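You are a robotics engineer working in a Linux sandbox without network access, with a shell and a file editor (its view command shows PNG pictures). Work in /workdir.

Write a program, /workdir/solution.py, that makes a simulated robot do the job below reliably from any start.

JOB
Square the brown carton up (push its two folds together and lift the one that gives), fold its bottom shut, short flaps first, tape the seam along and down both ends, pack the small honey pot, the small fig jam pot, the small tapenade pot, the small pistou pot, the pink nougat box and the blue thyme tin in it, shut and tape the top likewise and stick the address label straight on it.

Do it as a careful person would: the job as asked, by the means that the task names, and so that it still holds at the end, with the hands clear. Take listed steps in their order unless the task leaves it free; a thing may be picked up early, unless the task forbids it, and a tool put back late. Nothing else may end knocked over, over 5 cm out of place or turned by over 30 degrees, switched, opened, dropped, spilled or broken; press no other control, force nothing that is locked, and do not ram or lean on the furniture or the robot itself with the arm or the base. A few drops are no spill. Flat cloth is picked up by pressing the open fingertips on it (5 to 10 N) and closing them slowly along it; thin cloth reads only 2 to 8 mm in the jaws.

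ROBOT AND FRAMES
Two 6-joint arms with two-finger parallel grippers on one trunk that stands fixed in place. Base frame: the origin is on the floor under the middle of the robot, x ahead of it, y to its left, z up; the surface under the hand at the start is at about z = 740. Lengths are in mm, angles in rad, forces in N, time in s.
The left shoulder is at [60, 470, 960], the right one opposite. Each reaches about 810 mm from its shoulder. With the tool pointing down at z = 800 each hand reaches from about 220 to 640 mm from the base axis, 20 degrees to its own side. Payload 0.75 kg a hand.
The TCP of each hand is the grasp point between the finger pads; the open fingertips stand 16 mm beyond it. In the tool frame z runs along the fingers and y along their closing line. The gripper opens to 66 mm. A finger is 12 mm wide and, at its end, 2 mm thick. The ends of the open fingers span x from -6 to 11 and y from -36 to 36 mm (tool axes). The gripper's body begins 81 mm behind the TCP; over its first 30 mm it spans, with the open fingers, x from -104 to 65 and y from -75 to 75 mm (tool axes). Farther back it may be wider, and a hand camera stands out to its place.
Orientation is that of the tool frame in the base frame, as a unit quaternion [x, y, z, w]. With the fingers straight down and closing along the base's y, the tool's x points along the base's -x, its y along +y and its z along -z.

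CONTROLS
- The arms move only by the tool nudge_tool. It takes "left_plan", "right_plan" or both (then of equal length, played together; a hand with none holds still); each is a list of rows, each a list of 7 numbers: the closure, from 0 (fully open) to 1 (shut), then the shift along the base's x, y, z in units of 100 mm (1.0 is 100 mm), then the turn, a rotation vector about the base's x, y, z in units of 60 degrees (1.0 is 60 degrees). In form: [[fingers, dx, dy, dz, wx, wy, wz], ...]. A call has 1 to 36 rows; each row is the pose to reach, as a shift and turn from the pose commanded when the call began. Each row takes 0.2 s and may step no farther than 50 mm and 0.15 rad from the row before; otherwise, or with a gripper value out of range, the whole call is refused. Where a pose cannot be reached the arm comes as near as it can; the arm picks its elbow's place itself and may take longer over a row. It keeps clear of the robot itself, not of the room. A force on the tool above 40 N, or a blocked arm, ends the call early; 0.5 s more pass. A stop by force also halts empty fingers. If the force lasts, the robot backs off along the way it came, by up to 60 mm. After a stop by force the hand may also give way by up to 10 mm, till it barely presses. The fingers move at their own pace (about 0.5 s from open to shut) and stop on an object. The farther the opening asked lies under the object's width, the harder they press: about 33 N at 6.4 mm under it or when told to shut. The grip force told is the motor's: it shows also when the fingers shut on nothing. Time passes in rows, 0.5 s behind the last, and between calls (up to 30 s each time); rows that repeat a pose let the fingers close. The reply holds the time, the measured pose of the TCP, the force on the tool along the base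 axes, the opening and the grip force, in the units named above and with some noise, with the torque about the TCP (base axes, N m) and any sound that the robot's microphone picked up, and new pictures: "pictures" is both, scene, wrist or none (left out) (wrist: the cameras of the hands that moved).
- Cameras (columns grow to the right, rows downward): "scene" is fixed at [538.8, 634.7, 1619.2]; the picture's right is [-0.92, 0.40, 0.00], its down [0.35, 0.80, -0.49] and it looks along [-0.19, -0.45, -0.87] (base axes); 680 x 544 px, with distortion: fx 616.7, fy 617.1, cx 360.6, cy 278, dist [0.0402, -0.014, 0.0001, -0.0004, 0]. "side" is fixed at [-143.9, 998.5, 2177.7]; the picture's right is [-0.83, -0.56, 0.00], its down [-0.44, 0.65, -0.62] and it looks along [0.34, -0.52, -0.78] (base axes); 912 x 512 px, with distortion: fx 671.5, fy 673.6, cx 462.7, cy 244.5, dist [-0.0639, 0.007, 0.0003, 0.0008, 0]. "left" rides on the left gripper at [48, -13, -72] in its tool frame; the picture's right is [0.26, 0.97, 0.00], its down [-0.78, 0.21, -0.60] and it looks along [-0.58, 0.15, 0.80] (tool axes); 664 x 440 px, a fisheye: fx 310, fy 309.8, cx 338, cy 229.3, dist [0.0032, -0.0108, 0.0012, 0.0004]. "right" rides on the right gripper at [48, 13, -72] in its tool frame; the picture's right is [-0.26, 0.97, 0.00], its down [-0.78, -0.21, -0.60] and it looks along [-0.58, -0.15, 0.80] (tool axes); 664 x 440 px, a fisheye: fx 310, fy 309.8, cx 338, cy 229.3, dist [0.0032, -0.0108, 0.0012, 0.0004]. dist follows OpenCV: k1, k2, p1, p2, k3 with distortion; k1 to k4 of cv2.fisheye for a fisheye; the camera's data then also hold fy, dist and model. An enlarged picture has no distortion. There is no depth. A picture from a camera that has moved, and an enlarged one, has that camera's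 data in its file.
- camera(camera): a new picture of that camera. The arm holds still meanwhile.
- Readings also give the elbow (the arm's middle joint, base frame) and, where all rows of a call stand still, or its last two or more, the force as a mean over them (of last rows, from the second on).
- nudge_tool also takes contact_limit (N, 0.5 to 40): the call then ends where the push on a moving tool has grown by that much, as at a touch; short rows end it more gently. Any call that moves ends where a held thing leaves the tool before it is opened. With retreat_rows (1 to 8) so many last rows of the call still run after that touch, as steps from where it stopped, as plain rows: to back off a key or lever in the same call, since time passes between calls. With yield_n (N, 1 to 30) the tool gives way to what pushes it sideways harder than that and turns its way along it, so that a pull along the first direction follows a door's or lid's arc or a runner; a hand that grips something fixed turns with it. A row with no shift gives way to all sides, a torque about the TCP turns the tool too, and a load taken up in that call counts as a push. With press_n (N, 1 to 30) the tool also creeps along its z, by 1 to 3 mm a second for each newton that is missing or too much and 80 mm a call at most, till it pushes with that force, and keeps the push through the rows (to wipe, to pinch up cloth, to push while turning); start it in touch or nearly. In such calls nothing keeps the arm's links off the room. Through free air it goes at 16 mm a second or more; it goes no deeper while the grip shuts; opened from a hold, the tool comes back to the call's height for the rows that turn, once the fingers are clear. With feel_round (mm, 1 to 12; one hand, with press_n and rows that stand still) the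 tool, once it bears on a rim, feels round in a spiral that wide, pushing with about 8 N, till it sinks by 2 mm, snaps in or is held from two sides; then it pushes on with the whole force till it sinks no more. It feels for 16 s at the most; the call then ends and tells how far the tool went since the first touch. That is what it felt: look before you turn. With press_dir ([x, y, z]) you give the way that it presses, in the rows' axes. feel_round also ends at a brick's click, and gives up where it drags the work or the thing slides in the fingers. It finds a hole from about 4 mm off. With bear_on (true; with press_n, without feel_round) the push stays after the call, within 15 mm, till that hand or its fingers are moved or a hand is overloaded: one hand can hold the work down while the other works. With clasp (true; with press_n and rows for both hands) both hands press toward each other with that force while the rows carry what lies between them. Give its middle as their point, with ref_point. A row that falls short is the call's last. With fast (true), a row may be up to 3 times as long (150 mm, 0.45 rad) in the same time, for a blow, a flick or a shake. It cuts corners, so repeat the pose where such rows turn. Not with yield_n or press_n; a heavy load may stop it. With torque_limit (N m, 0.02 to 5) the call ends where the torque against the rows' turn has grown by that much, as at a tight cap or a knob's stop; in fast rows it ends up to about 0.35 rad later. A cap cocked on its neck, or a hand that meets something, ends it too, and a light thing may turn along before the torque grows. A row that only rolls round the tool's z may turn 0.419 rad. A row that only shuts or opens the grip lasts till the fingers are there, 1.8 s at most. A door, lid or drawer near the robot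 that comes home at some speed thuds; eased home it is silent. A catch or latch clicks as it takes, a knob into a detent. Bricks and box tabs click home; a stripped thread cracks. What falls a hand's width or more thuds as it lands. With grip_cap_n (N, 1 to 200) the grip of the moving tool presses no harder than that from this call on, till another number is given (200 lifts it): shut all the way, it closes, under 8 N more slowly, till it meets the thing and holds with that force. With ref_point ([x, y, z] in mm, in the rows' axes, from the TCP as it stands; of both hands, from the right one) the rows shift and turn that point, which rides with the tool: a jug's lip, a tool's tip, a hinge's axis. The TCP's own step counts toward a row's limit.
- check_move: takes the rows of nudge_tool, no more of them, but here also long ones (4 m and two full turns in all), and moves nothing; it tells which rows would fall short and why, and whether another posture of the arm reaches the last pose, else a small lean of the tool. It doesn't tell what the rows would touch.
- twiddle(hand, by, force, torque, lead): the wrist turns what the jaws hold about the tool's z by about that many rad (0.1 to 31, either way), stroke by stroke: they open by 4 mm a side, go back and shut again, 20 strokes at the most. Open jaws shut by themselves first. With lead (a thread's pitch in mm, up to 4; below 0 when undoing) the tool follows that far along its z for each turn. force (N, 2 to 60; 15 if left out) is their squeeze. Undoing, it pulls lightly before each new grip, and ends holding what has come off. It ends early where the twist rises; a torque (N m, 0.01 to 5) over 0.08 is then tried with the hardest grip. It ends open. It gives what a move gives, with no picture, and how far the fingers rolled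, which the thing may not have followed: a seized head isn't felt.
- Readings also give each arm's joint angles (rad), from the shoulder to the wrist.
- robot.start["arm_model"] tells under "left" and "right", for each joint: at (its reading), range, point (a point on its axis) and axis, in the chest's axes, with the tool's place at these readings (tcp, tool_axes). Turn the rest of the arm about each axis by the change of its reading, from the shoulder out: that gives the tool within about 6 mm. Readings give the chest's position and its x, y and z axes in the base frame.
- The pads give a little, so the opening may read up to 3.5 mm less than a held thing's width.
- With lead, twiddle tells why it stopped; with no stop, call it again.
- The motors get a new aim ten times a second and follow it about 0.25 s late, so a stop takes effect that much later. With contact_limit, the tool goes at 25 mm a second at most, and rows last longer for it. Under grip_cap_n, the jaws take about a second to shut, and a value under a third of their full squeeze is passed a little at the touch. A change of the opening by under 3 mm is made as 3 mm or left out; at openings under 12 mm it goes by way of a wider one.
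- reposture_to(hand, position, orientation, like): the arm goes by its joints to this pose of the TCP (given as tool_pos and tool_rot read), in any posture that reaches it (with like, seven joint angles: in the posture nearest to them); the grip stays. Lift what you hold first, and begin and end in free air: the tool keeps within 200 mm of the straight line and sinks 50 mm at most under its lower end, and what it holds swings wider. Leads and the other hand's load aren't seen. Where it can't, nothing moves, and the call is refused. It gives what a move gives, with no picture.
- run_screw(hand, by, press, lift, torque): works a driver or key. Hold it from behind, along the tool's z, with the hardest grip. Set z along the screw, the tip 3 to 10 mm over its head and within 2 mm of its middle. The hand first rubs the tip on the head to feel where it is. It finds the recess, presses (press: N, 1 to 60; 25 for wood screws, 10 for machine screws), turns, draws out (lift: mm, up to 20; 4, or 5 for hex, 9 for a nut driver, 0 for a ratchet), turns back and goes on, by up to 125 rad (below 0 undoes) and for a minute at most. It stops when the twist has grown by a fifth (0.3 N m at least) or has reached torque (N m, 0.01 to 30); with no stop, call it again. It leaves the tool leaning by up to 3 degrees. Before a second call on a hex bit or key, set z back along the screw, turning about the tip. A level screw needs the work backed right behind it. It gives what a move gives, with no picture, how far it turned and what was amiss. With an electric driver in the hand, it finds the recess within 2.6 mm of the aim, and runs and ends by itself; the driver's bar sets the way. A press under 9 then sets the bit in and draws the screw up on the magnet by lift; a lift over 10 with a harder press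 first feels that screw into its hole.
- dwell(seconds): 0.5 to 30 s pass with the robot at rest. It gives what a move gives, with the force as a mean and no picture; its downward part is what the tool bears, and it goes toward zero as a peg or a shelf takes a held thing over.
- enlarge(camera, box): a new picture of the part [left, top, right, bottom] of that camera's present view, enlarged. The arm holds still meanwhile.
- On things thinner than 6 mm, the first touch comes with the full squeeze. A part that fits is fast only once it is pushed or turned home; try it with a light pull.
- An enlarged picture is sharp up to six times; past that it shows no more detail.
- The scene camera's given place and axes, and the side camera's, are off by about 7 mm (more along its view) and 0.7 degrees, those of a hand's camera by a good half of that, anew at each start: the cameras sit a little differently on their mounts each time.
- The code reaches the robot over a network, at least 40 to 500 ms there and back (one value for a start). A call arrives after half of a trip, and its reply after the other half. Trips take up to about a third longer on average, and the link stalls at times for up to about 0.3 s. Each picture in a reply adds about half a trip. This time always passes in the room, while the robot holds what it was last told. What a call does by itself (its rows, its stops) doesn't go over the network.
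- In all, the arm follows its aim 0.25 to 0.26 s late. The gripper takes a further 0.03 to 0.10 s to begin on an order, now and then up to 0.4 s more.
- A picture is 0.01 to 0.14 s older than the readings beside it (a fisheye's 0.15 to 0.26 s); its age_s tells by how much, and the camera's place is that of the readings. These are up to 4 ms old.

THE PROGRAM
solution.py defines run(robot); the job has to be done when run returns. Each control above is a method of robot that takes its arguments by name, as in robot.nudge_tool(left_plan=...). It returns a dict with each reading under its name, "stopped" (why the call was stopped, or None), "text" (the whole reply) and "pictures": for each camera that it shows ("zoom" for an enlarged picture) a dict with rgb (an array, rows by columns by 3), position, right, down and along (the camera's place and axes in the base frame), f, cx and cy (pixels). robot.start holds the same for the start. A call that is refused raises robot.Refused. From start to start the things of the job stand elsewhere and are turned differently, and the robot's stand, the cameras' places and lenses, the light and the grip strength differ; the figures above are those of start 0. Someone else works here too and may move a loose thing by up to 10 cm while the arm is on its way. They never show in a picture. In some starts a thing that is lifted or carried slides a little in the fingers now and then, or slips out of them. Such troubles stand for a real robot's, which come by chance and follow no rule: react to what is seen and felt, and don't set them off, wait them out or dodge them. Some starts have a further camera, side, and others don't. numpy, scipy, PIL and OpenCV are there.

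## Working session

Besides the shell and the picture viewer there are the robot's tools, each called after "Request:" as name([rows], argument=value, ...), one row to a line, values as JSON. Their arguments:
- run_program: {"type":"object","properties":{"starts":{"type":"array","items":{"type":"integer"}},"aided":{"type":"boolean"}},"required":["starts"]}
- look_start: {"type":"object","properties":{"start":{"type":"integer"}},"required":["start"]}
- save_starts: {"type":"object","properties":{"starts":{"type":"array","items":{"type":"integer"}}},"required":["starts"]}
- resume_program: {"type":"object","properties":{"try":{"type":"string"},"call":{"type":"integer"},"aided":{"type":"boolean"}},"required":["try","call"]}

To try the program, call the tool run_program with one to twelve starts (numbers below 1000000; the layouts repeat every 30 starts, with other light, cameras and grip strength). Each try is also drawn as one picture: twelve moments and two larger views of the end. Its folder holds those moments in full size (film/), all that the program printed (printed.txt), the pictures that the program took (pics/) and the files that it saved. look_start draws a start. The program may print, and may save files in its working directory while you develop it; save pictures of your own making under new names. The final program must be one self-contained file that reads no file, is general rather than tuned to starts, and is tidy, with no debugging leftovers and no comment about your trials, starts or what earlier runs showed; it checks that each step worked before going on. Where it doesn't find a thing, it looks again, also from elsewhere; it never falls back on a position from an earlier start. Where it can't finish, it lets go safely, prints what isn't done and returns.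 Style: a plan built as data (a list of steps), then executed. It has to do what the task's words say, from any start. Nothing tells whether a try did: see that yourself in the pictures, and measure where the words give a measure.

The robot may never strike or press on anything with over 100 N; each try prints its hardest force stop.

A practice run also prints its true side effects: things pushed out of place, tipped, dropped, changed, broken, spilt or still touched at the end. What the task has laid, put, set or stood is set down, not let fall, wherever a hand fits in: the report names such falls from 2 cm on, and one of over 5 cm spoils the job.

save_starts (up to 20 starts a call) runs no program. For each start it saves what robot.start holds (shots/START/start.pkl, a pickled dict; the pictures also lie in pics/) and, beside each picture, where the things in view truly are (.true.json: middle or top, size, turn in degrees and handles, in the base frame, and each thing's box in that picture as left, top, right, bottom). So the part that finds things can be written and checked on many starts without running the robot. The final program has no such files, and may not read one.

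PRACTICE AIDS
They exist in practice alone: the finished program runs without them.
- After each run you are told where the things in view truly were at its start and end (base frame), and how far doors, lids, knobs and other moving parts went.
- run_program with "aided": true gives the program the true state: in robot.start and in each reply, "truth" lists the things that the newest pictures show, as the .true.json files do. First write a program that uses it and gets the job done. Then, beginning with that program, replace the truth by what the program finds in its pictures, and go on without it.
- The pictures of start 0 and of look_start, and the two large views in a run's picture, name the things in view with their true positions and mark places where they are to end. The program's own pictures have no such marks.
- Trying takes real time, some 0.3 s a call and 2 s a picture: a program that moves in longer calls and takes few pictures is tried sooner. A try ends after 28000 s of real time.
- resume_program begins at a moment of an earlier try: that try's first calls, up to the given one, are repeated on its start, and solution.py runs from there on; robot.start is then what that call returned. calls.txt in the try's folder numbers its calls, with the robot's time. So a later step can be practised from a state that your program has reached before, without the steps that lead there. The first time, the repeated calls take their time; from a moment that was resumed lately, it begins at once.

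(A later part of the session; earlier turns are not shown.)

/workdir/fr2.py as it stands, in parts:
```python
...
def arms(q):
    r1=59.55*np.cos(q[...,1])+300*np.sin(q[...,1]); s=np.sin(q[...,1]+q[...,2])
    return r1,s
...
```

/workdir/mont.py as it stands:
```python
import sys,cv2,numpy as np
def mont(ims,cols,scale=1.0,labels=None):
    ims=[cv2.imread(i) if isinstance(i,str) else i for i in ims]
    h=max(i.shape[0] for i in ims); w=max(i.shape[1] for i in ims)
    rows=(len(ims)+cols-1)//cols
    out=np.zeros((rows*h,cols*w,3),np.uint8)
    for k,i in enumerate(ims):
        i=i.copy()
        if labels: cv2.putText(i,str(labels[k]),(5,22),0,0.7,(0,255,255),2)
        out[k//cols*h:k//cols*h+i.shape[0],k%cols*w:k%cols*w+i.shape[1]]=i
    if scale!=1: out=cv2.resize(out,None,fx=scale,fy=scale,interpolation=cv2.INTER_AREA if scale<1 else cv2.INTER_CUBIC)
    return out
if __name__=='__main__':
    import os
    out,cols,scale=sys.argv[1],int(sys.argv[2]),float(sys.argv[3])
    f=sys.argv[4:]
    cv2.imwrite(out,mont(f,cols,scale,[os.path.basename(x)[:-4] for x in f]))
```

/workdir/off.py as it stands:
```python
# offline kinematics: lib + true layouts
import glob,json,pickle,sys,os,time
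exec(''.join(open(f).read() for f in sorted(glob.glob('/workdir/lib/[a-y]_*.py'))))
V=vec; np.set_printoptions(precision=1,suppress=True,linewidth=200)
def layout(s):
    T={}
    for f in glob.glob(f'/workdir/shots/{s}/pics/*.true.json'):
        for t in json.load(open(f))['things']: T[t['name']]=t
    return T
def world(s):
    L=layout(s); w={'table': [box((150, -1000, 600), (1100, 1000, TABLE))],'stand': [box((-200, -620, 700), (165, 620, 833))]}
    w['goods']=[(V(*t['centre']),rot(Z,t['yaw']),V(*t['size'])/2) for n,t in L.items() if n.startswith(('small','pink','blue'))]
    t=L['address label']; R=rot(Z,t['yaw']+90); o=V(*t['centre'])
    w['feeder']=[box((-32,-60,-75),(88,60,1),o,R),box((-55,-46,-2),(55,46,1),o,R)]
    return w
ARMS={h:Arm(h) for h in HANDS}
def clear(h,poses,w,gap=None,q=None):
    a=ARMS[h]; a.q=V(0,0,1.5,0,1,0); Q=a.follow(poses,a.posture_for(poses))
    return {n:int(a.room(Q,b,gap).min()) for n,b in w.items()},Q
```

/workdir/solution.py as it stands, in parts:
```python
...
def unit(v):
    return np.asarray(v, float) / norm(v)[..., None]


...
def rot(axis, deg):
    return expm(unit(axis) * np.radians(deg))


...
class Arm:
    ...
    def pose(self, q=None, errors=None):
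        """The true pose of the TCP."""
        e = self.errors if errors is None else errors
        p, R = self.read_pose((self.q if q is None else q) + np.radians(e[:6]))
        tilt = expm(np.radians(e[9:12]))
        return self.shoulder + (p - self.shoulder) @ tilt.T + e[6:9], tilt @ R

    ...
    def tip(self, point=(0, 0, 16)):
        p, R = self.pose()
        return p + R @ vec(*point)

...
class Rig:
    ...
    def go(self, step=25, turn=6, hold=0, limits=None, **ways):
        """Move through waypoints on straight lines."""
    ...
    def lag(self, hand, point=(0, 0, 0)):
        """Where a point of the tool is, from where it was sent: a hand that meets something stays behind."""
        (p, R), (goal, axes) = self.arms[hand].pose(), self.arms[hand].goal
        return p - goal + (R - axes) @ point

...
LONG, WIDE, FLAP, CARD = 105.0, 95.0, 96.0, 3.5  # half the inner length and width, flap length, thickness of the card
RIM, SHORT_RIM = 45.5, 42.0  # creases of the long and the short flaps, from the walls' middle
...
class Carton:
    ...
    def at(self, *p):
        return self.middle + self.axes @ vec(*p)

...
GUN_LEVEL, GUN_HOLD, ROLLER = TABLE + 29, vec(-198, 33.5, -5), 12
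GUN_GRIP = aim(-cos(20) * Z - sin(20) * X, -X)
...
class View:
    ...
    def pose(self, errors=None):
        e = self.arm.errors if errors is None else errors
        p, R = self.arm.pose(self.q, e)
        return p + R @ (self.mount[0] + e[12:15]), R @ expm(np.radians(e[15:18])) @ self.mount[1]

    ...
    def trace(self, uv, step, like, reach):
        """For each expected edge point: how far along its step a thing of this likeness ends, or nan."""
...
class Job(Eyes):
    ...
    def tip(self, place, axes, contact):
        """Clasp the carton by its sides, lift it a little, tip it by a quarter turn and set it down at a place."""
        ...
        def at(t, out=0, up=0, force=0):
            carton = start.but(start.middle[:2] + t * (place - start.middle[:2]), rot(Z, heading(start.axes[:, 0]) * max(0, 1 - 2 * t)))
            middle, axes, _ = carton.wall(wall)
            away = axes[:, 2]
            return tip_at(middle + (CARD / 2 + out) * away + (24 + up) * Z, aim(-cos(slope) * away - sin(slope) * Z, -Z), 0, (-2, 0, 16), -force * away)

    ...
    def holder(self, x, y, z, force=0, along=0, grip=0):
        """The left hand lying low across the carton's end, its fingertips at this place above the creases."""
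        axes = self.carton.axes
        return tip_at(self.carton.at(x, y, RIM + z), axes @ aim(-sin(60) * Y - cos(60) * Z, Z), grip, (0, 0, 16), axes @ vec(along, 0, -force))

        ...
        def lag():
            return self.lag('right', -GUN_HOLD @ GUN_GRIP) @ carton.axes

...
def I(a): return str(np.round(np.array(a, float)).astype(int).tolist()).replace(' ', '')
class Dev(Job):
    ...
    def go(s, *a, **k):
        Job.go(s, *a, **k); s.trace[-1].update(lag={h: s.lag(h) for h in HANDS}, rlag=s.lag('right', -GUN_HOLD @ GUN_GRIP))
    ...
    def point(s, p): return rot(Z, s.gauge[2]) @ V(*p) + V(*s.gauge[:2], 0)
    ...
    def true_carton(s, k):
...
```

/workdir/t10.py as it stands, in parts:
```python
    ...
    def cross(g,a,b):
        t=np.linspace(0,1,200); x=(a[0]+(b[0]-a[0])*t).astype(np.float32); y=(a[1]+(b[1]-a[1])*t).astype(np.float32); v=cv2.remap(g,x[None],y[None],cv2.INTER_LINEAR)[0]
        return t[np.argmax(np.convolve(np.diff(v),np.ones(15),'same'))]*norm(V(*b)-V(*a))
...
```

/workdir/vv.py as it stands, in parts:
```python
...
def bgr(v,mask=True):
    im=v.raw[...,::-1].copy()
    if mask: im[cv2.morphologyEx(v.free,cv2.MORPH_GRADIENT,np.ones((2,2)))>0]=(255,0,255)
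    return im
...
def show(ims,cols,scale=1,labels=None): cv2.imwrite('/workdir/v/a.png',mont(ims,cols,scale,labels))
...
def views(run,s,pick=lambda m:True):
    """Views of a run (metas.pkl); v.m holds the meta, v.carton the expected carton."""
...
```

```bash
cd /workdir && export OMP_NUM_THREADS=1
python3 t58.py 81 2,6,16,28,34,53; cat runs/081_start2/printed.txt; echo; cat runs/081_start53/printed.txt; cat lib/d_things.py lib/b_arm.py
```

```text
81 2 9 F24 [122,6,-55,15,4]r [123,7,-56,17,4] [122,10,-18,18,5]
81 2 9 F24 [120,-4,-57,17,2]r [120,-7,-57,18,1] [123,-5,-22,20,1]r
81 2 25 F23 [121,15,-55,17,6]r [121,14,-56,18,6] [122,15,-19,20,6]
81 2 25 F23 [121,14,-56,17,6]r [121,13,-56,19,6] [121,17,-17,19,6]
81 2 25 F23 [122,15,-55,17,6]r [122,14,-55,18,6] [121,15,-17,19,6]
81 2 25 F23 [122,13,-54,17,6]r [121,12,-54,18,6] [120,15,-16,18,6]
81 6 9 F33 [122,-4,-59,15,1]r [123,-4,-60,16,1] [121,-3,-22,16,1]r
81 6 9 F33 [120,-5,-57,14,2]r [122,-7,-57,15,2] [122,-1,-20,15,3]r
81 6 25 F33 [121,-5,-59,16,1]rrS [122,-6,-59,18,1]rS [121,-5,-22,18,1]r
81 16 9 F33 [121,-6,-55,15,1]r [122,-7,-55,16,1] [122,-7,-19,16,1]r
81 16 25 F33 [120,3,-57,15,3]r [123,0,-57,17,3] [122,0,-23,18,2]r
81 28 9 F31 [120,-12,-56,15,0]r [122,-14,-57,16,0] [120,-13,-19,16,0]r
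81 28 25 F31 [121,-2,-58,16,1]r [122,-2,-57,17,1] [123,-3,-23,18,1]r
81 34 9 F27 [120,-6,-58,15,0]r [121,-7,-58,17,1] [121,-7,-20,17,0]r
81 34 25 F27 [121,3,-58,16,3]r [121,2,-58,17,3] [121,3,-20,18,3]r
81 53 9 F22 [122,-2,-58,16,1]r [122,-4,-59,18,1] [122,-1,-21,19,1]r
81 53 25 F22 [122,7,-60,17,4]r [121,6,-61,19,4] [122,8,-25,21,4]
81 53 25 F22 [122,8,-55,16,4]r [123,7,-56,18,4] [121,10,-16,19,4]
81 53 25 F22 [123,4,-58,17,3]r [122,2,-58,18,3] [121,5,-20,19,3]r
0#0 1#56 2#65 3#80 4#100 5#116 6#129 7#142 8#176 9#189 roller[92,-5][87,3,15]0.66 roller[89,12][90,12,0]0.54 (far unseen #228) (far unseen #232) (far unseen #235) Could not tape the bottom: the tape (far) is not to be seen.
roller[91,9][91,9,12]0.64 roller[90,5][89,4,1]0.56 (far unseen #302) (far unseen #306) 10#309 11#314 12#314 13#328 (carton err [-5,2,1,1,0,1,0,3] res 1 #343) 14#343 15#354 16#374 17#394 18#414 19#434 20#455 21#476 22#490 23#501 24#532 25#545 roller[91,-5][86,1,16]0.56 roller[91,19][89,20,1]0.57 (far unseen #583) (far unseen #586) (far unseen #589) Could not tape the top: the tape (far) is not to be seen.
roller[93,-12][89,-4,14]0.38 roller[94,14][94,15,1]0.60 (far unseen #657) (far unseen #660) (far unseen #663) Could not tape the top: the tape (far) is not to be seen.
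roller[94,-12][90,-2,16]0.38 roller[94,15][94,16,1]0.55 (far unseen #731) (far unseen #734) (far unseen #737) Could not tape the top: the tape (far) is not to be seen.
roller[95,-10][90,-3,16]0.42 roller[94,17][93,16,2]0.54 (far unseen #805) (far unseen #808) (far unseen #811) Could not tape the top: the tape (far) is not to be seen.
GAVE UP 25 811

0#0 1#56 2#68 3#83 4#103 5#119 6#133 7#146 8#180 9#193 roller[86,4][85,7,13]0.61 roller[89,6][89,4,0]0.58 10#230 11#235 12#235 13#250 14#265 15#276 (honey pot unseen #284) Could not pack the honey pot: the honey pot is not where it was.
16#311 17#331 18#351 19#371 20#392 21#413 22#427 23#438 24#469 25#482 roller[84,2][82,3,12]0.55 roller[87,11][87,10,1]0.55 (far unseen #520) (far unseen #523) (far unseen #526) Could not tape the top: the tape (far) is not to be seen.
roller[90,-3][90,3,15]0.39 roller[89,10][87,9,1]0.56 (far unseen #593) (far unseen #596) (far unseen #599) Could not tape the top: the tape (far) is not to be seen.
roller[88,1][88,1,12]0.34 roller[90,10][91,8,0]0.56 26#667 27#672 label [1,-4,2] label [-2,0,0] 28#704 [end] #708 1586s

# ---------------------------------------------------------------- the things

LONG, WIDE, FLAP, CARD = 105.0, 95.0, 96.0, 3.5  # half the inner length and width, flap length, thickness of the card
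RIM, SHORT_RIM = 45.5, 42.0  # creases of the long and the short flaps, from the walls' middle
FLAPS = ('far', 'near', 'left', 'right')
LYING = rot(Y, -90) @ rot(Z, 90)  # on its left wall, with its bottom toward the robot
DOWN = aim(-Z, -X)


class Carton:
    """The carton at rest on the table. Its x runs along the seam and its z to the end that is worked on, whose flaps
    are bent in by the angles upper; those of the other end are open or shut. Skew is its angle out of square."""

    def __init__(self, place, axes, upper=(0, 0, 0, 0), lower=0, skew=0):
        self.axes, self.flaps, self.lower, self.skew = axes, dict(zip(FLAPS, upper)), lower, skew
        self.middle = np.zeros(3)
        self.middle = vec(*place[:2], TABLE - min(c[2] - abs(A[2]) @ half for c, A, half in self.boxes()))

    def but(self, place=None, axes=None, skew=None, **flaps):
        return Carton(self.middle if place is None else place, self.axes if axes is None else axes,
                      {**self.flaps, **flaps}.values(), self.lower, self.skew if skew is None else skew)

    def at(self, *p):
        return self.middle + self.axes @ vec(*p)

    def wall(self, name):
        """A wall's middle, its axes (level, upward, outward) and its half sizes."""
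        lean, s = vec(sin(self.skew), cos(self.skew), 0), 1 if name in ('far', 'left') else -1
        middle, out, half = (LONG * X, vec(lean[1], -lean[0], 0), (WIDE, SHORT_RIM)) if name in FLAPS[:2] else (WIDE * lean, Y, (LONG, RIM))
        axes = np.array([vec(-out[1], out[0], 0) * s, Z, out * s]).T
        return self.at(*s * (middle + out * CARD / 2)), self.axes @ axes, vec(*half, CARD / 2)

    def flap(self, name, angle=None, end=1):
        """The middle of a flap's crease and its axes: along the crease, along the flap, outward."""
        middle, axes, half = self.wall(name)
        axes = axes * [end, end, 1]
        return middle + axes[:, 1] * half[1], axes @ hinge(0, -np.radians(self.flaps[name] if angle is None else angle))

    def boxes(self):
        parts = [self.wall(name) for name in FLAPS]
        for name, (_, _, half) in zip(FLAPS, parts[:4]):
            for crease, axes in (self.flap(name), self.flap(name, self.lower, -1)):
                parts.append((crease + axes[:, 1] * FLAP / 2, axes, vec(half[0] - 3, FLAP / 2, CARD / 2)))
        return parts


def frame(place, z=TABLE):
    """Origin and axes of a level thing at a place (x, y, heading)."""
    return vec(place[0], place[1], z), rot(Z, place[2])


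def flat_boxes(place):
    """The flat carton; its place is that of the wall that lies on the table between y = -105 and 105."""
    return [box((-142, -295, 0), (142, 105, 14), *frame(place))]


# The label's place is its middle, with its free end toward -x.
LABEL_TOP, LABEL_HALF = TABLE + 75, (55, 46)


def feeder_boxes(place):
    return [box((-31, -60, -75), (87, 60, 0), *frame(place, LABEL_TOP)), box((-55, -46, -2), (55, 46, 0), *frame(place, LABEL_TOP))]


# The gun's frame: origin in the roller's middle, x from the handle to the roller, y to the blade's side, z up as it lies.
GUN_LEVEL, GUN_HOLD, ROLLER = TABLE + 29, vec(-198, 33.5, -5), 12
GUN_GRIP = aim(-cos(20) * Z - sin(20) * X, -X)
GUN_BOXES = [box((-162, 3, -25), (-52, 113, 29)), box((-295, 21, -16), (-167, 46, 16)), box((-178, 10, -29), (-60, 66, -26)),
             box((-60, -8, -29), (12, 27, 25))]
RING = np.array([[cos(a), sin(a), 0] for a in range(0, 360, 10)])
GUN_RIM = np.vstack([RING * 55 + vec(-107, 58, z) for z in (-25, 25)] + [RING * 12 + z * Z for z in (-27, 25)]
                    + [[(-178, 74, -29), (-178, 18, -29), (-10, -4, -29), (-12, 25.5, 25), (-12, 25.5, -27)]]
                    + [[(-295, y, z) for y in (21, 46) for z in (-16, 16)]])


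def gun_boxes(place):
    origin, axes = frame(place, GUN_LEVEL)
    return [(origin + axes @ middle, axes, half) for middle, _, half in GUN_BOXES]


POT = vec(49, 49, 42)
GOODS = {'honey pot': POT, 'fig jam pot': POT, 'tapenade pot': POT, 'pistou pot': POT,
         'nougat box': vec(70, 40, 28), 'thyme tin': vec(62, 45, 34)}
BOARD = TABLE + 8


def good_box(name, place, foot=BOARD):
    half = GOODS[name] * (.45 if GOODS[name] is POT else .5)
    return box((-half[0], -half[1], 0), (half[0], half[1], GOODS[name][2]), *frame(place, foot))

# ---------------------------------------------------------------- the arm (joints in rad)

LIMITS = np.array([[-3.054, 3.054], [-1.815, 1.2217], [0.035, 2.75], [-3.054, 3.054], [-1.8326, 2.199], [-3.054, 3.054]])
UPPER, FORE, HAND = vec(59.55, 0, 300), 300.0, 199.7
# The soft joints: sag per N m of the arm's own weight and of a load, and the width of their friction band.
SAG = np.radians([0, .179, .177, .63, .43, 1])
GIVE = np.radians([.47, .216, .252, .73, 1.55, 5.5])
NO_PUSH = np.zeros(6)
BAND, BAND_PER_NM = np.radians([.27, .158, .325, .138, .08, .28]), np.radians([0, .083, .027, 0, 0, 0])


def hinge(axis, a):
    c, s, R = np.cos(a), np.sin(a), np.zeros(np.shape(a) + (3, 3))
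    i, j = (axis + 1) % 3, (axis + 2) % 3
    R[..., axis, axis], R[..., i, i], R[..., j, j], R[..., j, i], R[..., i, j] = 1, c, c, s, -s
    return R


def hand_boxes(side, gap):
    """The gripper in its tool frame."""
    parts = {'rail': box((-17, -76, -73), (19, 76, -102)), 'slide': box((-36, -76, -90), (30, 76, -102)),
             'eye': box((40, -13 * side - 12, -72), (64, -13 * side + 12, -94)), 'wrist': box((-32, -40, -102), (38, 40, -225)),
             'bulge': box((-112, -25, -95), (-78, 25, -139)), 'stem': box((-78, -20, -112), (-32, 20, -139))}
    for s in (-1, 1):
        for k, (z0, z1, x0, x1, y1) in enumerate(((16, 6, -4, 10, 4), (6, -10, -9, 14, 10), (-10, -30, -16, 19, 17), (-30, -73, -26, 27, 25))):
            parts[f'finger{s}{k}'] = box((x0, s * (gap / 2 + 1.3 * k), z0), (x1, s * (gap / 2 + y1), z1))
    return parts


class Arm:
    """One arm's kinematics, and how its true pose differs from the pose that it reads."""

    def __init__(self, name):
        self.name, self.side = name, SIDE[name]
        self.shoulder = vec(60, 470 * self.side, 960)
        self.signs = vec(-self.side, 1, 1, -self.side, 1, -self.side)
        self.errors = np.zeros(18)  # joint zeros (deg), base shift, base tilt (deg), camera shift, camera turn (deg)
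        self.sense, self.trim = np.zeros(6), np.zeros(6)
        self.grip, self.push = 0.0, NO_PUSH
        self.q = self.command = self.goal = self.gap = None
        self.unload()

    def unload(self):
        """Nothing is carried: no load (kg, its middle in the tool's frame) and no cargo (points on its skin)."""
        self.load, self.cargo = None, np.zeros((0, 3))

    def links(self, q):
        """The axes of the six links, the elbow and the wrist; q may hold many postures."""
        R, frames = EYE3, []
        for k, axis in enumerate((2, 1, 1, 2, 1, 2)):
            R = R @ hinge(axis, q[..., k] * self.signs[k])
            frames.append(R)
        elbow = self.shoulder + frames[1] @ UPPER
        return frames, elbow, elbow + FORE * frames[2][..., 2]

    def read_pose(self, q):
        frames, _, wrist = self.links(q)
        return wrist + HAND * frames[5][..., 2], frames[5]

    def read_joints(self, p, R, near=None):
        """Both wrist postures for a pose as read, or the one nearer to the given joints."""
        w = p - HAND * R[:, 2] - self.shoulder
        upper, bend = norm(UPPER), np.arctan2(UPPER[0], UPPER[2])
        c = (w @ w - upper ** 2 - FORE ** 2) / (2 * upper * FORE)
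        if abs(c) > 1:
            raise Trouble(f'the {self.name} hand cannot reach {np.round(p)}')
        turn, e = np.arctan2(w[1], w[0]), np.arccos(c)
        lift = np.arctan2(np.hypot(w[0], w[1]), w[2]) - np.arctan2(FORE * np.sin(e), upper + FORE * np.cos(e)) - bend
        M = (hinge(2, turn) @ hinge(1, lift + e + bend)).T @ R
        both = [vec(turn, lift, e + bend, np.arctan2(s * M[1, 2], s * M[0, 2]), s * np.arccos(np.clip(M[2, 2], -1, 1)),
                    np.arctan2(s * M[2, 1], -s * M[2, 0])) * self.signs for s in (1, -1)]
        return both if near is None else min(both, key=lambda q: abs(q - near)[3:].sum())

    def pose(self, q=None, errors=None):
        """The true pose of the TCP."""
        e = self.errors if errors is None else errors
        p, R = self.read_pose((self.q if q is None else q) + np.radians(e[:6]))
        tilt = expm(np.radians(e[9:12]))
        return self.shoulder + (p - self.shoulder) @ tilt.T + e[6:9], tilt @ R

    def joints(self, p, R, near=None):
        """The joint readings at which the TCP truly has this pose."""
        e, tilt = self.errors, expm(np.radians(self.errors[9:12]))
        return self.read_joints(self.shoulder + (p - e[6:9] - self.shoulder) @ tilt, tilt.T @ R, near) - np.radians(e[:6])

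    def tip(self, point=(0, 0, 16)):
        p, R = self.pose()
        return p + R @ vec(*point)

    def lead(self, q, push=NO_PUSH):
        """The joint aim that brings the soft joints to rest at q while the TCP exerts a force and a torque (N, N m)."""
        F, elbow, wrist = self.links(q)
        origins = np.array([self.shoulder, self.shoulder, elbow, wrist, wrist, wrist])
        axes = np.array([f[:, k] for f, k in zip(F, (2, 1, 1, 2, 1, 2))]) * self.signs[:, None]

        def torque(kg, point, link=5):
            return np.cross(point - origins, axes)[:, 2] * 9.81e-3 * kg * (np.arange(6) <= link)

        own = (torque(.79, self.shoulder + F[1] @ vec(20, 0, 206), 1) + torque(.32, elbow + 105 * F[2][:, 2], 2)
               + torque(.41, elbow + 250 * F[2][:, 2], 3) + torque(.115, wrist + 46 * F[4][:, 2], 4)
               + torque(.55, wrist + F[5] @ vec(-12, 0, 112)))
        load = torque(self.load[0], wrist + F[5] @ (self.load[1] + HAND * Z)) if self.load else 0
        load = load - np.cross(axes, wrist + HAND * F[5][:, 2] - origins) @ push[:3] / 1000 - axes @ push[3:]
        return q - SAG * own - GIVE * load + (BAND + BAND_PER_NM * abs(own + load)) * self.sense - self.trim

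    def boxes(self, q=None):
        """The arm as an obstacle."""
        q = self.q if q is None else q
        p, R = self.pose(q)
        F, elbow, _ = self.links(q)
        parts = [(p + R @ c, R, half) for c, _, half in hand_boxes(self.side, 66 * (1 - self.grip)).values()]
        if len(self.cargo):
            parts.append(box(self.cargo.min(0), self.cargo.max(0), p, R))
        return parts + [box((-30, -42, -30), (30, 42, 325), elbow, F[2]), box((-30, -50, 0), (85, 50, 330), self.shoulder, F[1])]

    def skin(self, q, gap=None):
        """Points all over the hand, its cargo and the forearm, for each posture of q."""
        gap = 66 * (1 - self.grip) if gap is None else gap
        hand = np.vstack([box_skin(b) for b in hand_boxes(self.side, gap).values()] + [self.cargo])
        p, R = self.pose(q)
        F, elbow, _ = self.links(q)
        fore = box_skin(box((-28, -40, 0), (28, 40, 320)), 45)
        return np.concatenate([p[:, None] + hand @ R.transpose(0, 2, 1), elbow[:, None] + fore @ F[3].transpose(0, 2, 1)], 1)

    def room(self, q, boxes, gap=None):
        """The clearance of each posture of q (rows) from each box (columns)."""
        points = self.skin(q, gap)
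        middle = points.mean(1)
        reach = norm(points - middle[:, None]).max(1)
        out = np.array([box_distance(middle, b) - reach for b in boxes]).T
        for k, b in enumerate(boxes):
            near = out[:, k] < 40
            if near.any():
                out[near, k] = box_distance(points[near], b).min(1)
        return out

    def follow(self, poses, q):
        out = []
        for w in poses:
            q = self.joints(w[0], w[1], q)
            out.append(q)
        return np.array(out)

    def posture_for(self, poses):
        """Joints for the first pose from which the others follow well inside the joints' ranges."""
        def margin(q):
            Q = self.follow(poses, q)
            ends = np.minimum(Q - LIMITS[:, 0], LIMITS[:, 1] - Q)[:, 3:].min()
            jump = abs(np.diff(Q, axis=0, prepend=Q[:1])).max()
            return min(ends, abs(Q[:, 4]).min(), 2.2 - jump, .35) - .02 * abs(q - self.q).max()
        return max(self.joints(*poses[0][:2]), key=margin)

    def route(self, goal, boxes, margin=22):
        """Postures that lead to the goal on straight joint moves, clear of the boxes."""
        ends = np.array([self.q, goal])
        own = np.minimum(margin, self.room(ends, boxes) - 2)

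        def free(a, b, first, last):
            t = np.linspace(0, 1, int(abs((b - a) * [3, 3, 3, 1.5, 1.5, 1]).max() / .12) + 3)[:, None]
            Q = a + (b - a) * t
            need = np.full((len(Q), len(boxes)), float(margin))
            p = self.pose(Q)[0]
            for k, used in ((0, first), (1, last)):
                if used:
                    need = np.minimum(need, own[k] + .12 * norm(p - p[-k])[:, None])
            return (self.room(Q, boxes) >= need).all()

        if free(*ends, True, True):
            return [goal]
        rng = np.random.default_rng(0)
        for count in (120, 400):
            t = np.clip(rng.uniform(-.3, 1.3, (count, 1)), 0, 1)
            spread = rng.uniform(.1, 1, (count, 1)) * [.45, .45, .45, .7, .7, .7]
            nodes = ends[0] + (ends[1] - ends[0]) * t + (rng.normal(size=(count, 6)) - [0, .7, 0, 0, 0, 0]) * spread
            nodes = np.clip(nodes, LIMITS[:, 0] + .1, LIMITS[:, 1] - .1)
            nodes = np.vstack([ends, nodes[self.room(nodes, boxes).min(1) > margin + 3]])
            cost, checked = norm((nodes[:, None] - nodes) * [2, 2, 2, 1, 1, 1]) ** 1.2 + .5, set()
            for _ in range(count):
                length, before = dijkstra(cost, indices=0, return_predecessors=True)
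                if np.isinf(length[1]):
                    break
                path = [1]
                while path[0]:
                    path.insert(0, before[path[0]])
                for i, j in zip(path, path[1:]):
                    if (i, j) not in checked and not free(nodes[i], nodes[j], i == 0, j == 1):
                        cost[i, j] = cost[j, i] = np.inf
                        break
                    checked.add((i, j))
                else:
                    return list(nodes[path[1:]])
        raise Trouble(f'no free way for the {self.name} arm')
```

```bash
cd /workdir && cat mk3.sh st.py vv.py dry3.py; ls exp | tail -20; cat lib/a_geo.py | head -60
```

```text
#!/bin/bash
# mk3.sh LAST [run call start] : dev build into solution.py (extra overrides from exp/over.py)
cd /workdir; cat lib/[a-y]_*.py lib/z_dev.py > solution.py
python3 - "$1" "$2" "$3" "$4" >> solution.py <<'P'
import sys,pickle,glob
print('DRY=False; LAST=%s'%sys.argv[1])
if not sys.argv[2]: print('STATE=None')
else:
    d=glob.glob('runs/%03d_start%s'%(int(sys.argv[2]),sys.argv[4]))[0]
    print('STATE=pickle.loads(%r)'%pickle.load(open(d+'/states.pkl','rb'))[int(sys.argv[3])])
P
[ -f exp/over.py ] && cat exp/over.py >> solution.py
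true
# st.py: load a saved state into an offline Job: g=state(run,start,call)
from off import *
def I(a): return str(np.round(np.array(a, float)).astype(int).tolist()).replace(' ', '')
_z=open('/workdir/lib/z_dev.py').read(); exec(_z[_z.index('class Dev'):_z.index('def noted')]); DRY=False
def state(run,s,n):
    S=pickle.loads(pickle.load(open('runs/%03d_start%d/states.pkl'%(run,s),'rb'))[n]); g=Dev.__new__(Dev); arms=S.pop('arms'); g.__dict__.update(S); g.arms={h:Arm(h) for h in HANDS}
    for h in HANDS: g.arms[h].__dict__.update(arms[h])
    if isinstance(g.carton,dict): k=Carton((0,0),EYE3); k.__dict__.update(g.carton); g.carton=k
    return g
from off import *
from mont import mont
def load_views(run,s):
    L=pickle.load(open('runs/%03d_start%d/views.pkl'%(run,s),'rb')); A={h:Arm(h) for h in HANDS}; out=[]
    for d in L:
        for h in HANDS:
            A[h].q=d['q'][h]; A[h].gap=d['gap'][h]; A[h].grip=1-min(d['gap'][h],66)/66
            if 'errors' in d: A[h].errors=d['errors'][h].copy(); A[h].cargo=d['cargo'][h]
        pic={**d['pic'],'rgb':cv2.imdecode(d['pic']['rgb'],1)}; v=View(A[d['h']],A[OTHER[d['h']]],pic); v.raw=pic['rgb']; v.tag=d['tag']; v.truth=d['truth']; v.d=d; out.append(v)
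    return out,A
def bgr(v,mask=True):
    im=v.raw[...,::-1].copy()
    if mask: im[cv2.morphologyEx(v.free,cv2.MORPH_GRADIENT,np.ones((2,2)))>0]=(255,0,255)
    return im
def dots(im,uv,col=(0,0,255),r=1):
    for p in uv:
        if np.isfinite(p).all() and abs(p).max()<5000: cv2.circle(im,tuple(np.round(p*16).astype(int)),int(16*r),col,-1,cv2.LINE_AA,4)
    return im
def show(ims,cols,scale=1,labels=None): cv2.imwrite('/workdir/v/a.png',mont(ims,cols,scale,labels))
if os.path.exists('/workdir/v/a.png'): os.remove('/workdir/v/a.png')
def I(a): return str(np.round(np.array(a, float)).astype(int).tolist()).replace(' ', '')
def views(run,s,pick=lambda m:True):
    """Views of a run (metas.pkl); v.m holds the meta, v.carton the expected carton."""
    d='/workdir/runs/%03d_start%d/'%(run,s); M=pickle.load(open(d+'metas.pkl','rb')); F=[f for f in sorted(glob.glob(d+'pics/*.png')) if not os.path.basename(f).startswith('000')]; out=[]
    for (n,m),f in zip(M.items(),F[-len(M):] if len(F)>len(M) and 'resumed' in next(iter(M.values())) else F):
        if not pick(m): continue
        A={h:Arm(h) for h in HANDS}
        for h in HANDS:
            for k in('q','gap','errors','cargo','grip'): setattr(A[h],k,m[k][h])
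        pic={**m['pic'],'rgb':cv2.imread(f)[...,::-1]}; v=View(A[m['h']],A[OTHER[m['h']]],pic); v.raw=pic['rgb']; v.m=m; v.tag=m['tag']; v.n=n; v.name=f'{run}/{s}/{m["step"]}'; v.carton=None
        if m['carton']: v.carton=Carton((0,0),EYE3); v.carton.__dict__.update(m['carton'])
        out.append(v)
    return out
def tpoint(v,p): g=v.m['gauge']; return rot(Z,g[2])@V(*p)+V(*g[:2],0)
def tplace(v,name,turn=0,off=(0,0,0)):
    t=[t for n,t in v.m['truth'].items() if n.endswith(name)]
    if not t: return None
    t=t[0]; a=t['yaw']+turn+v.m['gauge'][2]; return V(*(tpoint(v,t['centre'])+rot(Z,a)@off)[:2],a)
# dry run of solution.py on a kinematic mock: dry3.py starts... ; summary of near misses
import os,sys,pickle,io,contextlib,glob,json,time
from multiprocessing import Pool
src=open('/workdir/solution.py').read(); os.makedirs('/tmp/dry',exist_ok=True); os.chdir('/tmp/dry')
def one(SN):
    s0=pickle.load(open(f'/workdir/shots/{SN%30}/start.pkl','rb')); LAY={t['name']:t for f in glob.glob(f'/workdir/shots/{SN%30}/pics/*.true.json') for t in json.load(open(f))['things']}
    G={'SN':SN}; exec(compile(src,'/workdir/solution.py','exec'),G); G['DRY']=True; globals().update({k:v for k,v in G.items() if not k.startswith('__')})
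    class Mock:
        Refused=ValueError
        def __init__(m):
            m.start=dict(s0); S=STATE or {}; m.start['truth']=list((S.get('known') or LAY).values()); m.t=0; m.a={h:Arm(h) for h in HANDS}
            if S: m.c={h:S['arms'][h]['command'] for h in HANDS}; near={h:S['arms'][h]['q'] for h in HANDS}
            else: m.c={h:(V(*s0[h+'_tool_pos']),Rotation.from_quat(s0[h+'_tool_rot']).as_matrix()) for h in HANDS}; near={h:V(0,0,0,0,1,0) for h in HANDS}
            m.q={h:m.a[h].read_joints(*m.c[h],near[h]) for h in HANDS}; m.g={h:66 for h in HANDS}; m.start.update(m.r()); m.dev=None
        def r(m,**k):
            o={'stopped':None,'text':'','clock':m.t,'truth':m.start['truth'],'pictures':{**s0['pictures'],'zoom':s0['pictures']['scene']}}
            d=getattr(m,'dev',None)
            for h in HANDS:
                q=2*m.q[h]-(d.arms[h].lead(m.q[h],d.arms[h].push) if d else m.a[h].lead(m.q[h])); p,R=m.a[h].read_pose(q); gap=m.g[h]
                if d and gap<1:
                    _,me,ar=PLAN[d.step]
                    if me=='pack': gap=GOODS[ar['name']][1]-2
                    if me in ("swing","fold_long"): gap=2.3
                    if h=='right' and me in('take_gun','tape','put_gun'): gap=22
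                o.update({h+'_tool_pos':p,h+'_tool_rot':Rotation.from_matrix(R).as_quat(),h+'_joint angles':np.insert(q,2,0),h+'_ft_force':[0,0,0],h+'_ft_torque':[0,0,0],h+'_finger_gap':gap,h+'_grasp_force':28})
            return o
        def nudge_tool(m,**k):
            m.dev=sys._getframe(1).f_locals['self']
            for h in HANDS:
                if h+'_plan' in k:
                    p,R=m.c[h]
                    for w in k[h+'_plan']:
                        c=(p+100*V(*w[1:4]),expm(np.radians(60)*V(*w[4:]))@R)
                        if norm(c[0]-m.c[h][0])>50 or norm(logm(c[1]@m.c[h][1].T))>.15: print('DRY REFUSED row too long',h,c[0])
                        m.c[h]=c; m.q[h]=m.a[h].read_joints(*m.c[h],m.q[h]); m.g[h]=66*(1-w[0])
            m.t+=.9+.2*len(k.get('left_plan') or k['right_plan']); return m.r()
        def reposture_to(m,hand,position,orientation,like):
            m.dev=sys._getframe(1).f_locals['self']
            m.c[hand]=(V(*position),Rotation.from_quat(orientation).as_matrix()); m.q[hand]=m.a[hand].read_joints(*m.c[hand],np.delete(like,2)); m.t+=2.5; return m.r()
        def __getattr__(m,n):
            if n=='dev': raise AttributeError
            return lambda **k:m.r()
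    b=io.StringIO(); t=time.time()
    try:
        with contextlib.redirect_stdout(b): M=Mock(); run(M)
    except Exception:
        import traceback; b.write('DRY '+traceback.format_exc()[-700:].replace('\n','\nDRY '))
    return SN,[l[4:200] for l in b.getvalue().split('\n') if l.startswith('DRY')]+[l[l.index('Could'):][:150] for l in b.getvalue().split('\n') if 'Could' in l],G['NEAR'],M.t,time.time()-t
if __name__=='__main__':
    S=[int(a) for a in sys.argv[1:]] or range(30); W={}
    with Pool(2) as p: R=p.map(one,S,1)
    pickle.dump(R,open('/tmp/dry/out.pkl','wb'))
    print('sim %.0f s, cpu %.0f s'%(R[0][3],R[0][4]))
    for s,lines,near,_,_ in R:
        for l in lines: print(s,l)
        for step,h,name,d,n,more in near: w=W.setdefault((step,h,name),{}); w[s]=min(w.get(s,(99,)),(d,n,more))
    for k in sorted(W):
        w=sorted(W[k].items(),key=lambda x:x[1]); print(*k,len(w),' '.join(f'{s}:{d[0]}' for s,d in w[:5]),'#%d'%w[0][1][1],w[0][1][2])
e26.py
e27.py
e28.py
e29.py
e3.py
e30.py
e31.py
e32.py
e33.py
e34.py
e4.py
e5.py
e6.py
e7.py
e8.py
e9.py
h.py
h2.py
h3.py
t.py
import copy
from itertools import product

import cv2
import numpy as np
from scipy.optimize import least_squares
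from scipy.sparse.csgraph import dijkstra
from scipy.spatial.transform import Rotation

# ---------------------------------------------------------------- geometry (mm, degrees)

X, Y, Z = np.eye(3)
EYE3 = np.eye(3)
HANDS = ('left', 'right')
SIDE = {'left': 1, 'right': -1}
OTHER = {'left': 'right', 'right': 'left'}
TABLE = 740.0


class Trouble(Exception):
    """A step did not work."""


def vec(*a):
    return np.array(a, float)


def norm(v):
    return np.linalg.norm(v, axis=-1)


def unit(v):
    return np.asarray(v, float) / norm(v)[..., None]


def sin(deg):
    return np.sin(np.radians(deg))


def cos(deg):
    return np.cos(np.radians(deg))


def wrap(deg, period=360):
    return (deg + period / 2) % period - period / 2


def heading(v):
    return np.degrees(np.arctan2(v[1], v[0]))


def expm(w):
    return Rotation.from_rotvec(w).as_matrix()


def logm(R):
    return Rotation.from_matrix(R).as_rotvec()


def rot(axis, deg):
```

```bash
cd /workdir && cat > exp/over.py <<'E'
def true_roller(s):
    k = s.now.get('red tape gun'); R = s.arms['right'].pose()[1] @ GUN_GRIP.T; h = s.point(k['handles'][0]); d = unit(s.point(k['centre']) - h); w = unit(R[:, 2] - d * (R[:, 2] @ d)); u = rot(w, -10.36) @ d
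    tc = s.true_carton(s.carton)[0]; uu = R.T @ u
    return I([*((h + 234.5 * u - 33.5 * np.cross(w, u) - tc.at(0, 0, RIM + 14)) @ tc.axes), np.degrees(np.arctan2(uu[1], uu[0])), np.degrees(np.arcsin(u @ tc.axes[:, 1]))])
def heard(s): return ''.join('r' * e.count('rip') + 'S' * e.count('snap') for e in s.trace[-1]['extra'] if 'heard' in e)
def tape(s, pitch):
    carton, end = s.carton, LONG + CARD + ROLLER
    print('carton err', I(s.true_carton(carton)[1]))
    x, y, _ = (s.arms['left'].tip() - carton.middle) @ carton.axes
    s.go(left=s.holder(x, y, 3, 19, 3))
    print('carton err', I(s.true_carton(carton)[1]))
    for dy, yaw, steer, F in TRIALS:
        off = [0]
        def roller(x, z, pitch, along=0):
            p, R, _, f = s.roller(x + off[0], z, pitch, along); c = carton.at(x + off[0], 0, RIM + 14 + z); T = rot(Z, yaw) @ rot(carton.axes[:, 0], steer)
            return c + T @ (p - c) + dy * carton.axes[:, 1], T @ R, None, f
        s.go(right=[roller(end, 45, 80), roller(end + 16, 18, 85), roller(end + 10, -53, 92)], step=15, turn=4)
        s.go(right=[roller(end, -53, 92), roller(end, -53, 92, -F)], step=5, turn=3); a = heard(s)
        off[0] = np.clip((s.lag('right', -GUN_HOLD @ GUN_GRIP) @ carton.axes)[0], -12, 12)
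        s.go(right=roller(end, -53, 92, -F), step=5); t0 = true_roller(s); tq = s.last['right_ft_torque']
        s.go(right=roller(end, -15, 92, -F), step=5)
        print((dy, yaw, steer, F), a, t0, true_roller(s), heard(s), tq, I(s.last['right_ft_force']))
        off[0] = 0; s.slid = 5
        s.go(right=[roller(end + 10, -15, 92), roller(end + 14, 30, 85), roller(end, 110, 60)], step=10, turn=4)
TRIALS = [(0, 0, 0, 5.6), (0, 6, 0, 5.6), (0, -6, 0, 5.6), (-12, 0, 0, 5.6), (0, 0, -6, 5.6), (-28, 0, 0, 5.6), (0, 0, 0, 7)]
Dev.tape = tape
E
./mk3.sh 25 81 545 2; python3 -c "compile(open('/workdir/solution.py').read(),'s','exec')"
```

```text
(no output)
```

Request:
resume_program(try="081_start2", call=545, aided=true)

```text
start 2: the program crashed; ended at 1252 s after 24 calls; force stops 0; side effects: pc carton back top is still touched; pc carton front top is still touched; pc gun is still touched; picture: runs/082_start2/film.png
truly, at the start (base frame, mm): brown carton middle [457.0, 126.0, 742.0], turned -86.0 degrees; small honey pot middle [547.0, 310.0, 769.0], turned 156.0 degrees; brown carton inside top [417.0, 123.0, 838.0], turned -86.0 degrees; small fig jam pot middle [467.0, 345.0, 769.0], turned 156.0 degrees; small tapenade pot middle [580.0, 385.0, 769.0], turned 156.0 degrees; small pistou pot middle [500.0, 420.0, 769.0], turned 156.0 degrees; pink nougat box middle [613.0, 460.0, 762.0], turned 156.0 degrees; blue thyme tin middle [532.0, 495.0, 765.0], turned 156.0 degrees; address label middle [564.0, -255.0, 815.0], turned -95.0 degrees; brown carton back bottom flap middle [376.0, -70.0, 752.0], turned to 0.0 degrees (shut 90.0, open 0.0); brown carton back wall middle [470.0, -64.0, 752.0], turned to 178.0 degrees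 (shut 90.0, open 0.0); brown carton left bottom flap middle [366.0, 130.0, 749.0], turned to 0.0 degrees (shut 90.0, open 0.0); brown carton front bottom flap middle [363.0, 119.0, 742.0], turned to 0.0 degrees (shut 90.0, open 0.0); brown carton left wall middle [456.0, 136.0, 749.0], turned to 2.0 degrees (shut 90.0, open 0.0); preserves board middle [540.0, 403.0, 744.0], turned 156.0 degrees; brown carton back top flap middle [563.0, -57.0, 752.0], turned to 0.0 degrees (shut 90.0, open 0.0)
truly, at the end (base frame, mm): brown carton middle [397.0, 63.0, 787.0], turned 1.0 degrees; small honey pot middle [468.0, -68.0, 768.0], turned 37.0 degrees; small fig jam pot middle [468.0, -1.0, 768.0], turned 156.0 degrees; small tapenade pot middle [408.0, -77.0, 768.0], turned 7.0 degrees; small pistou pot middle [409.0, 3.0, 768.0], turned 159.0 degrees; pink nougat box middle [337.0, -64.0, 761.0], turned 91.0 degrees; blue thyme tin middle [339.0, -6.0, 764.0], turned 90.0 degrees; address label middle [564.0, -255.0, 815.0], turned -95.0 degrees; brown carton right top flap middle [460.0, -34.0, 829.0], turned to 90.0 degrees (shut 90.0, open 0.0); brown carton front top flap middle [397.0, 15.0, 834.0], turned to 88.6 degrees (shut 90.0, open 0.0); brown carton back top flap middle [405.0, -82.0, 833.0], turned to 90.3 degrees (shut 90.0, open 0.0); brown carton left top flap middle [342.0, -32.0, 829.0], turned to 90.0 degrees (shut 90.0, open 0.0); brown carton right wall middle [508.0, -32.0, 787.0], turned to 88.0 degrees (shut 90.0, open 0.0); brown carton front bottom flap middle [397.0, 15.0, 742.0], turned to 90.0 degrees (shut 90.0, open 0.0); brown carton back wall middle [405.0, -130.0, 787.0], turned to 92.0 degrees (shut 90.0, open 0.0); brown carton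 back bottom flap middle [405.0, -82.0, 742.0], turned to 90.0 degrees (shut 90.0, open 0.0)
truly, parts that move: brown carton back bottom flap turns from 90 (shut) to 0 (open) degrees: 0 at the start, 0 to 90.3 on the way, 90 at the end; brown carton back wall turns from 90 (shut) to 0 (open) degrees: 178 at the start, 45 to 178 on the way, 92 at the end; brown carton left bottom flap turns from 90 (shut) to 0 (open) degrees: 0 at the start, 0 to 125.8 on the way, 89.8 at the end; brown carton front bottom flap turns from 90 (shut) to 0 (open) degrees: 0 at the start, -2.1 to 90.3 on the way, 90 at the end; brown carton left wall turns from 90 (shut) to 0 (open) degrees: 2 at the start, 2 to 135 on the way, 88 at the end; brown carton back top flap turns from 90 (shut) to 0 (open) degrees: 0 at the start, -0.9 to 90.3 on the way, 90.3 at the end; brown carton left top flap turns from 90 (shut) to 0 (open) degrees: 0 at the start, 0 to 105.1 on the way, 90 at the end; brown carton front top flap turns from 90 (shut) to 0 (open) degrees: 0 at the start, -0.2 to 90.3 on the way, 88.6 at the end
25#545 carton err [0,-1,0,-2]
carton err [0,-1,0,-2]
(0, 0, 0, 5.6) r [121,7,-55,18,4] [121,11,-23,19,4]  [-0.26, -1.0, -0.09] [18,5,-11]
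(0, 6, 0, 5.6)  [121,11,-59,19,4] [122,16,-22,20,4]  [-0.27, -1.08, -0.1] [21,7,-10]
(0, -6, 0, 5.6)  [121,39,-72,19,10] [121,41,-39,20,10]  [-0.24, -0.85, -0.27] [9,2,-11]
(-12, 0, 0, 5.6)  [122,32,-79,20,11] [121,35,-43,21,11]  [-0.34, -0.9, -0.24] [17,6,-10]
Traceback (most recent call last):
  File "solution.py", line 1941, in run
    if not g.attempt(*PLAN[g.step]):
           ~~~~~~~~~^^^^^^^^^^^^^^^
  File "solution.py", line 1194, in attempt
    getattr(self, method)(**args)
    ~~~~~~~~~~~~~~~~~~~~~^^^^^^^^
  File "solution.py", line 1966, in tape
    s.go(right=roller(end, -53, 92, -F), step=5); t0 = true_roller(s); tq = s.last['right_ft_torque']
                                                       ~~~~~~~~~~~^^^
  File "solution.py", line 1948, in true_roller
    k = s.now.get('red tape gun'); R = s.arms['right'].pose()[1] @ GUN_GRIP.T; h = s.point(k['handles'][0]); d = unit(s.point(k['centre']) - h); w = unit(R[:, 2] - d * (R[:, 2] @ d)); u = rot(w, -10.36) @ d
                                                                                           ~^^^^^^^^^^^
TypeError: 'NoneType' object is not subscriptable
```

```bash
cd /workdir && export OMP_NUM_THREADS=1 && grep -o "roller\[[^ ]*" runs/081_start{6,16,28,34}/printed.txt | tr '\n' ' ' | sed 's/runs\/081_start//g; s/\/printed.txt//g'; echo; python3 t58.py 79 1,2,4,8,10,16; python3 t58.py 73 1,2,5,11,20,24
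cat > t63.py <<'E'
from vv import *
import sys
ims=[]
for s in (2,53,6,28):
    vs=views(81,s,lambda m:m['tag']=='roller')
    for v in vs[:1]+vs[2:3]+vs[4:5]:
        im=bgr(v,False); ims.append(im[:330,:400] if 0 else im)
show(ims[:6],3,.75)
E
python3 t63.py
```

```text
6:roller[88,13][91,12,10]0.39 6:roller[87,-6][87,-1,12]0.28 6:roller[92,5][89,8,0]0.30 6:roller[80,11][83,11,9]0.43 6:roller[85,11][87,11,0]0.33 16:roller[92,-1][91,1,12]0.50 16:roller[94,3][95,1,0]0.52 16:roller[91,-2][88,4,11]0.52 16:roller[90,11][89,10,1]0.49 28:roller[87,4][85,3,13]0.53 28:roller[92,1][92,1,0]0.51 28:roller[83,4][81,4,7]0.47 28:roller[87,9][87,7,-1]0.45 34:roller[90,9][90,10,13]0.71 34:roller[92,4][93,3,0]0.62 34:roller[91,-3][91,0,13]0.27 34:roller[90,11][91,11,1]0.61 
79 1 9 F32 [120,-3,-54,14,1]r [122,-5,-54,16,1] [120,-4,-13,16,1]r
79 1 25 F32 [121,2,-53,15,2]r [121,-1,-54,17,2] [121,-1,-14,18,2]r
79 2 9 F24 [122,-1,-57,16,1]r [122,0,-57,18,1] [121,1,-20,18,1]r
79 2 25 F24 [122,9,-57,17,4]r [122,7,-57,19,4] [122,8,-22,20,4]
79 2 25 F24 [123,8,-58,18,4]r [122,7,-57,19,4] [122,8,-19,20,4]
79 2 25 F24 [122,12,-59,17,5]r [121,12,-58,19,6] [122,12,-22,20,5]
79 2 25 F24 [121,8,-56,17,4]r [123,10,-56,19,5] [123,9,-17,19,4]
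79 4 9 F33 [120,-5,-55,13,1]r [122,-5,-54,14,2] [121,-6,-17,14,1]r
79 4 25 F33 [122,8,-58,15,4]r [123,7,-58,16,5] [121,8,-19,16,5]r
79 8 9 F26 [122,-1,-55,16,2]r [121,-3,-54,17,2] [122,-4,-19,18,2]r
79 8 25 F27 [122,13,-57,16,6] [120,11,-58,17,6] [121,15,-20,18,6]
79 8 25 F27 [122,-2,-56,16,2]r [124,-3,-57,18,3] [122,0,-24,19,3]r
79 10 9 F33 [120,-2,-60,14,2]r [122,-3,-60,16,2] [122,-5,-23,16,2]r
79 10 25 F33 [123,1,-57,17,2]r [124,-3,-57,18,2] [122,-1,-19,18,2]r
79 16 9 F32 [123,-6,-55,15,1]r [122,-8,-55,16,1] [121,-6,-17,16,1]rr
79 16 25 F33 [121,3,-54,15,3]rrS [122,-1,-54,17,3] [122,2,-17,18,3]r
73 1 9 F32 [122,-5,-54,15,1]r [122,-7,-54,16,1] [122,-7,-17,17,1]r
73 1 9 F32 [123,2,-46,22,6]
73 1 9 F32 [123,29,-61,15,13] [124,28,-62,17,13] [123,27,-25,17,12]
73 1 9 F32 [124,23,-73,16,9] [123,20,-72,17,9] [124,17,-34,17,9]
73 1 9 F32 [34,33,2,15,12]
73 2 9 F24 [121,1,-56,16,2]r [122,1,-57,18,2] [122,2,-20,18,2]r
73 2 25 F24 [122,9,-59,17,4]r [123,9,-59,19,5] [123,9,-21,20,4]
73 5 9 F33 [122,5,-57,15,4]r [121,1,-58,17,4] [123,2,-20,17,4]r
73 5 25 F32 [122,-2,-54,15,2]r [122,-6,-54,17,2] [123,-5,-12,17,2]r
73 5 25 F32 [122,-3,-55,15,2]r [122,-5,-56,16,2] [122,-5,-17,17,2]r
73 11 9 F28 [121,-5,-59,14,2]r [123,-8,-59,16,1] [122,-7,-21,16,1]rr
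73 11 25 F28 [121,-6,-58,15,2]r [123,-7,-58,16,2] [120,-5,-23,17,2]r
73 20 9 F26 [123,-7,-58,16,1]r [123,-8,-58,17,1] [121,-9,-20,17,1]rr
73 20 25 F27 [121,1,-53,16,3]r [123,1,-54,17,3] [121,0,-18,18,3]r
73 24 9 F30 [120,-7,-54,14,1]r [120,-6,-54,15,1] [122,-7,-19,16,1]r
73 24 25 F30 [121,-1,-58,15,2]r [120,-3,-58,16,2] [123,-2,-22,18,2]r
```

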